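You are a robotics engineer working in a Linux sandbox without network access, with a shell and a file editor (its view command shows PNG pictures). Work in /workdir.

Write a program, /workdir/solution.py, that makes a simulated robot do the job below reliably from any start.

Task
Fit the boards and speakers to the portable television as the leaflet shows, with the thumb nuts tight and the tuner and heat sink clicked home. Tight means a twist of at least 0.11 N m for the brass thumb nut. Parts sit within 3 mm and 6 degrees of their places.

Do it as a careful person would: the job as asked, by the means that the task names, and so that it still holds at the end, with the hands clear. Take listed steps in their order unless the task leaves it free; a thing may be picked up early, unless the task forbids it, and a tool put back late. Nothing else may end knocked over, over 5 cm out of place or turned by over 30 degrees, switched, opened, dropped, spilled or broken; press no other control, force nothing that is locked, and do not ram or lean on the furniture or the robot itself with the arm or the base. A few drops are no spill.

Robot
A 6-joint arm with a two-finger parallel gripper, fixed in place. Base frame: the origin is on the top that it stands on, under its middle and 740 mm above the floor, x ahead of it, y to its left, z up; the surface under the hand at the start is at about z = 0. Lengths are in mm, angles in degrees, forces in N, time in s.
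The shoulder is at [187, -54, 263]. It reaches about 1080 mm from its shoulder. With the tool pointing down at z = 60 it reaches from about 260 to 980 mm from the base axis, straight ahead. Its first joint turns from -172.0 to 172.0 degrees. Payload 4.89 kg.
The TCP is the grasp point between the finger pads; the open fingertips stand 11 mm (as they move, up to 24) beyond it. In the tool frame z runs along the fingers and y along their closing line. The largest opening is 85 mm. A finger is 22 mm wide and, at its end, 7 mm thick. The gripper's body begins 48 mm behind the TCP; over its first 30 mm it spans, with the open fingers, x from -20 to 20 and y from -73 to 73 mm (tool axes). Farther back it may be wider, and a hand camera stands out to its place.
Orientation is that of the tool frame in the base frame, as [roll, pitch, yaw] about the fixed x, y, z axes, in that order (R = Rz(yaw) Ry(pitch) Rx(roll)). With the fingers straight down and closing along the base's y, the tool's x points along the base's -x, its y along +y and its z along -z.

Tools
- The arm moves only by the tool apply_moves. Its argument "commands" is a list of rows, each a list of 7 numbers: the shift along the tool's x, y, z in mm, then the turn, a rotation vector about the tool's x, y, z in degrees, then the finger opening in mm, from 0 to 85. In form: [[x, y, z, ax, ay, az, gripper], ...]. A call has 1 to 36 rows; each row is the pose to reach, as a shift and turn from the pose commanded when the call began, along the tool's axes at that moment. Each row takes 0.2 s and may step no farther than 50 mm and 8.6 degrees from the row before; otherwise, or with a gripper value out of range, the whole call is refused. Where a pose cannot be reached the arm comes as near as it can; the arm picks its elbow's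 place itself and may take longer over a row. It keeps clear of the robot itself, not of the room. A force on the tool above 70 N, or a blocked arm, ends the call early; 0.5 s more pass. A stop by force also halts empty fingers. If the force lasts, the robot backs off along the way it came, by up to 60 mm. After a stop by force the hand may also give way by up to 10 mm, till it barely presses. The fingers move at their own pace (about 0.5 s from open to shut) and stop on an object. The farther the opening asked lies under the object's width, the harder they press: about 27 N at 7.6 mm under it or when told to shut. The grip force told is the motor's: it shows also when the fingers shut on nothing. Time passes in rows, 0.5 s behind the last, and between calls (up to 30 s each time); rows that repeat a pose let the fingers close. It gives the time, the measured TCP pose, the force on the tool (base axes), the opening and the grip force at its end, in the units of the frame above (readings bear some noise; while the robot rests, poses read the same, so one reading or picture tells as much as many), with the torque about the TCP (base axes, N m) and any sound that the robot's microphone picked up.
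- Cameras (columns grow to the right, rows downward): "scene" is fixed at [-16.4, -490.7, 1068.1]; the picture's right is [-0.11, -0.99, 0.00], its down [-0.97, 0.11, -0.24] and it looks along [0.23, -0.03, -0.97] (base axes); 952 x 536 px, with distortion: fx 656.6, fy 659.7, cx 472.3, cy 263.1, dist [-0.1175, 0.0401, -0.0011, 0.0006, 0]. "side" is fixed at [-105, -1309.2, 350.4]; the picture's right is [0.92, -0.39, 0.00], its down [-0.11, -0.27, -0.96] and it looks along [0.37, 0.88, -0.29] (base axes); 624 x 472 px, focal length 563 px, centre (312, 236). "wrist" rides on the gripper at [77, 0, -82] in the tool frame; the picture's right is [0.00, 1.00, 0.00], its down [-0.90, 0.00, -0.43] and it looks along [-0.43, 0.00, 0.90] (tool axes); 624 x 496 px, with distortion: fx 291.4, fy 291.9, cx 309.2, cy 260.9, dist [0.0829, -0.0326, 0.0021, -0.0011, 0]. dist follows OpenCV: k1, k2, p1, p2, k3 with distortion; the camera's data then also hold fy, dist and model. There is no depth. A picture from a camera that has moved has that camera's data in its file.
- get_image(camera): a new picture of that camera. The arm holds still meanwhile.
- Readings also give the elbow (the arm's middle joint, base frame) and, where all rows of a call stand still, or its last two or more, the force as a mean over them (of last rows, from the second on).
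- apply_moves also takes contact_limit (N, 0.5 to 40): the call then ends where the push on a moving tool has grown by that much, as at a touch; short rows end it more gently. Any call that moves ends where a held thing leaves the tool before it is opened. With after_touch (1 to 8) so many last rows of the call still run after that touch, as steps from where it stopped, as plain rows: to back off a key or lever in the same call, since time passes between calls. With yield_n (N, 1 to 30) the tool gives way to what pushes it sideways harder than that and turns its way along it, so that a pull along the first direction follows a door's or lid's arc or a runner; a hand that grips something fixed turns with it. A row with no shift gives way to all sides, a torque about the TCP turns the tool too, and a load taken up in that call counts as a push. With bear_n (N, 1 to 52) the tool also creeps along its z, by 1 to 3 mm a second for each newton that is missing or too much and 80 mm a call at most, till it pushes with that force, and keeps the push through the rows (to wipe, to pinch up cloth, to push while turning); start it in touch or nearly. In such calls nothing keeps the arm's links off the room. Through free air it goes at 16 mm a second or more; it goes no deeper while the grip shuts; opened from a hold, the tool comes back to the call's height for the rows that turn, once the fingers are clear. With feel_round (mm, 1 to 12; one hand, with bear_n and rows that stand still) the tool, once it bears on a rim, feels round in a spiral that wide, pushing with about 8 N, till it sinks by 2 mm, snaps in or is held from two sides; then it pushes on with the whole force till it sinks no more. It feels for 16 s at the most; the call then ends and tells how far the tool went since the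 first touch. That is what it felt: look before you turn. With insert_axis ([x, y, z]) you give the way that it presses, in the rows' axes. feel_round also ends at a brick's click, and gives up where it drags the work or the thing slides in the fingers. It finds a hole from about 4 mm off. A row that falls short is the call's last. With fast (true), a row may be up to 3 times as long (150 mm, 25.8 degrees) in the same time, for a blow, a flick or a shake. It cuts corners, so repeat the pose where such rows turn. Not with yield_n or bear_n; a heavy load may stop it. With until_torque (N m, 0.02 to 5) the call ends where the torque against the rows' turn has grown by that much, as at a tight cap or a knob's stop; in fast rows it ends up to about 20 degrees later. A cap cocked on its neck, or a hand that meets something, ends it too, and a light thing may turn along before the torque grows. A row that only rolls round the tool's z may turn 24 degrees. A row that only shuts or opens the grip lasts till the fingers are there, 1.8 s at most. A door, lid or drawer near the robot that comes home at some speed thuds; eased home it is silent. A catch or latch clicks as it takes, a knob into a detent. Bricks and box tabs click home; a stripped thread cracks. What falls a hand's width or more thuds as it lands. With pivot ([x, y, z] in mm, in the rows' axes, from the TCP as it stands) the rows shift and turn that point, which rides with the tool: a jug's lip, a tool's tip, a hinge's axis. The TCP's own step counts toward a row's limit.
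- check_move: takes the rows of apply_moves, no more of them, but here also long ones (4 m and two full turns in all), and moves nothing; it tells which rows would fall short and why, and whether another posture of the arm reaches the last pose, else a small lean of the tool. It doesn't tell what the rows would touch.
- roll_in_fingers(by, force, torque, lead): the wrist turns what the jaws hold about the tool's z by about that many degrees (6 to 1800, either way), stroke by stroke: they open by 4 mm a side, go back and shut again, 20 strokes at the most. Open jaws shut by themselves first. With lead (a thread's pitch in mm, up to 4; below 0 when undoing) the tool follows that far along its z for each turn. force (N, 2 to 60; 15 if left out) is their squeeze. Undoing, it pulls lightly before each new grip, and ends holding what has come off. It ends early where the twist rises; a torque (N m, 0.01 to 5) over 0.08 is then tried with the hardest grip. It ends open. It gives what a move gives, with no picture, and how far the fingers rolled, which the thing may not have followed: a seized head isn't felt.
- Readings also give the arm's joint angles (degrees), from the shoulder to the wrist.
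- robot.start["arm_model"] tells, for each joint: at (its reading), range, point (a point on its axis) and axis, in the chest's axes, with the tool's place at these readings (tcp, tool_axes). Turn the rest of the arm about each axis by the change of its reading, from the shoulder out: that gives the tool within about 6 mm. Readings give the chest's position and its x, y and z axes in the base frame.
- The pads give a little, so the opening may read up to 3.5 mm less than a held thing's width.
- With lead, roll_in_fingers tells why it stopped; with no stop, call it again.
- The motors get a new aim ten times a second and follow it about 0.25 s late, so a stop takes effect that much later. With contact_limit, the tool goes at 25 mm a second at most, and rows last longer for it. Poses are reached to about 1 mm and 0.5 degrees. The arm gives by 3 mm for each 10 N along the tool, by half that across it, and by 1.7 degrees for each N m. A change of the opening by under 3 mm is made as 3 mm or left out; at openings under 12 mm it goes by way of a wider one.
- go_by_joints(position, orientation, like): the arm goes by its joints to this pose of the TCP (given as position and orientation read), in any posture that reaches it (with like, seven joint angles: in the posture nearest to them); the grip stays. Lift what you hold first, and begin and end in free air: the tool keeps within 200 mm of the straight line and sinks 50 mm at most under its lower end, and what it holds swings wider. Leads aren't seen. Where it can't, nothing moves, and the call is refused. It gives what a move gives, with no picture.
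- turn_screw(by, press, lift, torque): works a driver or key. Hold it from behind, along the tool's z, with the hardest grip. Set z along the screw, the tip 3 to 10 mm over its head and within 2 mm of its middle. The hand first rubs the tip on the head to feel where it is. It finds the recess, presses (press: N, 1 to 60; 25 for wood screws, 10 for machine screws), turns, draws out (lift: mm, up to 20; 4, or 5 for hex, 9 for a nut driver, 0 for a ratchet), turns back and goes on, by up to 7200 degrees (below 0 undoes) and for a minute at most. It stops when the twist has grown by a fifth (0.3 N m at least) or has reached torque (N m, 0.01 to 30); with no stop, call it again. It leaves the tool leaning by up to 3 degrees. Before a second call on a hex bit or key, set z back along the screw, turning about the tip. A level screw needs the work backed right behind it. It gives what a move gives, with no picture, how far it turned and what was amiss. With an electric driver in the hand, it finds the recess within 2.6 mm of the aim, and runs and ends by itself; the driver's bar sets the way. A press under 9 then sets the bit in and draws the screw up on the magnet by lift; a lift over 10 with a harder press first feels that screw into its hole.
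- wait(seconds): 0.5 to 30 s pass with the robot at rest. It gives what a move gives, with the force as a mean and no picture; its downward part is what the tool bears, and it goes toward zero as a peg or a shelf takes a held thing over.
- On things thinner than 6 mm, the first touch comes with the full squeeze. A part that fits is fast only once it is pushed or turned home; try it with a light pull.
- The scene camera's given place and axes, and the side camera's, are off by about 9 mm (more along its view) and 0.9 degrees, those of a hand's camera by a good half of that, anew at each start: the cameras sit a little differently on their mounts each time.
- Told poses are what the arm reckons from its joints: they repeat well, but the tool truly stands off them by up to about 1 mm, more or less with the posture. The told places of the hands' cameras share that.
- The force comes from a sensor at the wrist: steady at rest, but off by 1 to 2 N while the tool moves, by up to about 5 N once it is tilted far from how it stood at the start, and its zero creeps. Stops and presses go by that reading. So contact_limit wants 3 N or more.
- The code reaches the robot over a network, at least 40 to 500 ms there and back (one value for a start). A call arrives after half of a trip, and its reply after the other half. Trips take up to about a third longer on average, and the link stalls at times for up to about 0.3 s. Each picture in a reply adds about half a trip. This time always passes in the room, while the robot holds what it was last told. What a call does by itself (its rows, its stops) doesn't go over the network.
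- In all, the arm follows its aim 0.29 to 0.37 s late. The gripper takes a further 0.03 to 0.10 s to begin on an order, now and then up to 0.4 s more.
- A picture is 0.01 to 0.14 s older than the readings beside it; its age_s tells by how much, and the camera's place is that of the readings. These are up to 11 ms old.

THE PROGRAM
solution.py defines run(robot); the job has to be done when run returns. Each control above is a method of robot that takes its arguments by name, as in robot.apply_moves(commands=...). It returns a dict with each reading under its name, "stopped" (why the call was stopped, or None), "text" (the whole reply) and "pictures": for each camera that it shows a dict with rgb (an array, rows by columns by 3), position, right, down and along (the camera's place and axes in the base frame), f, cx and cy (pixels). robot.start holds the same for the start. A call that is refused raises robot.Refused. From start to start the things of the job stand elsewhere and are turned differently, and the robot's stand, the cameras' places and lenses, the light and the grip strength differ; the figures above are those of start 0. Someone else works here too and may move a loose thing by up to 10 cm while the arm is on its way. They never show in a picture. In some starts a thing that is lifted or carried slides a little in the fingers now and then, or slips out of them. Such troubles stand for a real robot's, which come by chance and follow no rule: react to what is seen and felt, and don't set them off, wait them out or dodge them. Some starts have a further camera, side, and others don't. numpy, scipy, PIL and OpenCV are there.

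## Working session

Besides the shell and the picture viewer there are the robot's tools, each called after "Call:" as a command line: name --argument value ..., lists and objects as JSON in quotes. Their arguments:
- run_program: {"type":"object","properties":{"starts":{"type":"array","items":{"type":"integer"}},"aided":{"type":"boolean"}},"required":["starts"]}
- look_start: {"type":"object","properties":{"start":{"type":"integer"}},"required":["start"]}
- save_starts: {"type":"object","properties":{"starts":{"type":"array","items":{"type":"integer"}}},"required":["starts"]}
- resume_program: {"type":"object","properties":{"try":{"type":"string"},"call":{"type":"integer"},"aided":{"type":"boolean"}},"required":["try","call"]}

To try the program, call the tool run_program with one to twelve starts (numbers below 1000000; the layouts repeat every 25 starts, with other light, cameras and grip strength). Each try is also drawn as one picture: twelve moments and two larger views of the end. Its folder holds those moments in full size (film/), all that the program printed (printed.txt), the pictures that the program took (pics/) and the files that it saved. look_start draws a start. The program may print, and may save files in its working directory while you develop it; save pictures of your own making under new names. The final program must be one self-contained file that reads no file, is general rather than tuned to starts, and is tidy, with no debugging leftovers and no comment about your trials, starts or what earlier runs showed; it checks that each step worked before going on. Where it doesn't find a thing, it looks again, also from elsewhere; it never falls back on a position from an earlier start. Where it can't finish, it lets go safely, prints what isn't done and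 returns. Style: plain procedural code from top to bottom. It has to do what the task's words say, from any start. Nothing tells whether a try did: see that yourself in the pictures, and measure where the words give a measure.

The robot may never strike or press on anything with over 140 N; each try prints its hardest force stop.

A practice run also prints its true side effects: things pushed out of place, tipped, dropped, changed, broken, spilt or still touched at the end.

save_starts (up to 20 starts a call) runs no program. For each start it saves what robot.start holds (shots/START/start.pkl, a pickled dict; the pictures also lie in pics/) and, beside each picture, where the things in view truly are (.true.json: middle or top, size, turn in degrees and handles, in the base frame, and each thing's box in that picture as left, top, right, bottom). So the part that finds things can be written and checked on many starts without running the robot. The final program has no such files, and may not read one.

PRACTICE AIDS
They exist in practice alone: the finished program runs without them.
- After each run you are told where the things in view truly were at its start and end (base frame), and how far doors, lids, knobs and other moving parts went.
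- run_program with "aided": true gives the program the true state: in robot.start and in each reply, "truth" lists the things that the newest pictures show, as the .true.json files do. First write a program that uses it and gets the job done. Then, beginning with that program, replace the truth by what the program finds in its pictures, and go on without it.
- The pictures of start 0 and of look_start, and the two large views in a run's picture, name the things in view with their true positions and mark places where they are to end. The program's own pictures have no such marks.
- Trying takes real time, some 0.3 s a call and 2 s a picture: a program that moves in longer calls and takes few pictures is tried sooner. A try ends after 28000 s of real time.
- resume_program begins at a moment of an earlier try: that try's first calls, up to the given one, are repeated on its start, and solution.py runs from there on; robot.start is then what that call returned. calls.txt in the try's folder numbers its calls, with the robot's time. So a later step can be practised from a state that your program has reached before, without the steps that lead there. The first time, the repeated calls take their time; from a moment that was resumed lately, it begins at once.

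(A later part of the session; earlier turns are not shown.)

```bash
cd /workdir; cat src/k_job.py; grep -n "def fit_part" -A75 src/j_handle.py; cat runs/034_start466/calls.txt | head -50; cat runs/034_start466/printed.txt; ls runs/034_start466/pics | head -50
```

```text
# ---------------------------------------------------------------- the job

SIGNAL_BOARD = shift(50, -2, PLATE + 12)
STEPS = ([(KINDS.spacer, shift(*stud, PLATE)) for stud in STUDS]
         + [(KINDS.brown, shift(-50, 70, PLATE + 12)), (KINDS.green, SIGNAL_BOARD)]
         + [(KINDS.nut, shift(*stud, PLATE + 12 + THICK)) for stud in STUDS]
         + [(KINDS.tuner, SIGNAL_BOARD @ shift(-30, -8, THICK)), (KINDS.sink, SIGNAL_BOARD @ shift(31, -6, THICK))]
         + [(KINDS.bush, shift(*peg, PLATE)) for peg in PEGS]
         + [(KINDS.speaker, shift(x, -78, PLATE)) for x in (-90, 90)])


def get_bearings():
    """Find the television, the leaflet and the parts. Returns whether the television was found."""
    if not any(find_tv() and calibrate() for _ in range(2)):
        return False
    find_leaflet()
    state.lookouts = list(survey(BENCH_SPOTS, 380))
    return True


def run(robot):
    begin(robot)
    left = list(STEPS)
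    try:
        if get_bearings():
            watch_tv()
            while left:
                kind, place = left[0]
                if not fit_part(kind, state.tv @ place, sum(other is kind for other, _ in left)):
                    break
                left.pop(0)
                if kind.board:
                    state.lookouts = list(survey(BENCH_SPOTS, 380))
                watch_tv()
        else:
            print("The television was not found.")
    except robot.Refused as refusal:
        print("The robot refused a call:", refusal)
        if holding():
            lower_till_borne()
            let_go(state.held.release)
    print("Not fitted: " + ", ".join(kind.name for kind, _ in left) if left else "All parts are fitted.")
353:def fit_part(kind, goal, due):
354-    """Fetch one of the parts of this kind that are still due and fit it at the goal. Returns whether that worked."""
355-    state.tried, state.spurned, vain = [], set(), 0
356-    for _ in range(30):
357-        if len(loose(kind)) < due and vain < 2 and not search(kind, due):
358-            state.tried, vain = [], vain + 1
359-        if not loose(kind):
360-            continue
361-        part = min(loose(kind), key=lambda part: 1000 * part.trouble + apart(part.pose, goal))
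362-        if part.support:
363-            state.last_known = part.pose
364-        part, views = look_closely(part, goal)
365-        if part is None:
366-            continue
367-        state.sounds.clear()
368-        there = not kind.snaps and off_goal(kind, part.pose, goal) < (8 if kind is KINDS.nut else 3.5)
369-        pose = part.pose if there else bring(part, views, goal)
370-        if pose is None:
371-            continue
372-        forget(part)
373-        if kind is KINDS.nut:
374-            done = tighten(pose) and seated(kind, goal)
375-        else:
376-            done = click_home(kind, pose) if kind.snaps else there or seated(kind, goal)
377-        if done:
378-            state.built.append((kind.model, goal))
379-            return True
380-        log("NOT SEATED")
381-        state.parts.append(Bag(kind=kind, pose=goal, support=0, trouble=-1))
382-        state.last_known = goal
383-        state.fumbled.add(kind.name)
384-    return False
385-
386-
1 1.5 s apply_moves
2 1.7 s check_move
3 3.7 s apply_moves
4 3.9 s get_image
5 6.0 s check_move
6 9.9 s apply_moves
7 10.1 s get_image
8 10.8 s check_move
9 14.1 s apply_moves
10 14.3 s get_image
11 15.0 s check_move
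12 18.4 s apply_moves
13 18.5 s get_image
14 19.1 s check_move
15 22.5 s apply_moves
16 22.6 s get_image
17 25.3 s apply_moves
18 25.5 s check_move
19 30.4 s apply_moves
20 30.6 s get_image
21 32.9 s check_move
22 36.9 s apply_moves
23 37.0 s get_image
24 37.8 s check_move
25 41.2 s apply_moves
26 41.3 s get_image
27 42.1 s check_move
28 45.5 s apply_moves
29 45.6 s get_image
30 46.3 s check_move
31 49.7 s apply_moves
32 49.8 s get_image
The television was not found.
Not fitted: white spacer, white spacer, white spacer, white spacer, brown supply board, green signal board, brass thumb nut, brass thumb nut, brass thumb nut, brass thumb nut, tuner, heat sink, blue bush, blue bush, blue bush, blue bush, slim speaker, slim speaker
000_scene.json
000_scene.png
000_side.json
000_side.png
000_wrist.json
000_wrist.png
004_wrist.json
004_wrist.png
008_wrist.json
008_wrist.png
012_wrist.json
012_wrist.png
015_wrist.json
015_wrist.png
019_wrist.json
019_wrist.png
025_wrist.json
025_wrist.png
029_wrist.json
029_wrist.png
032_wrist.json
032_wrist.png
036_wrist.json
036_wrist.png
040_wrist.json
040_wrist.png
```

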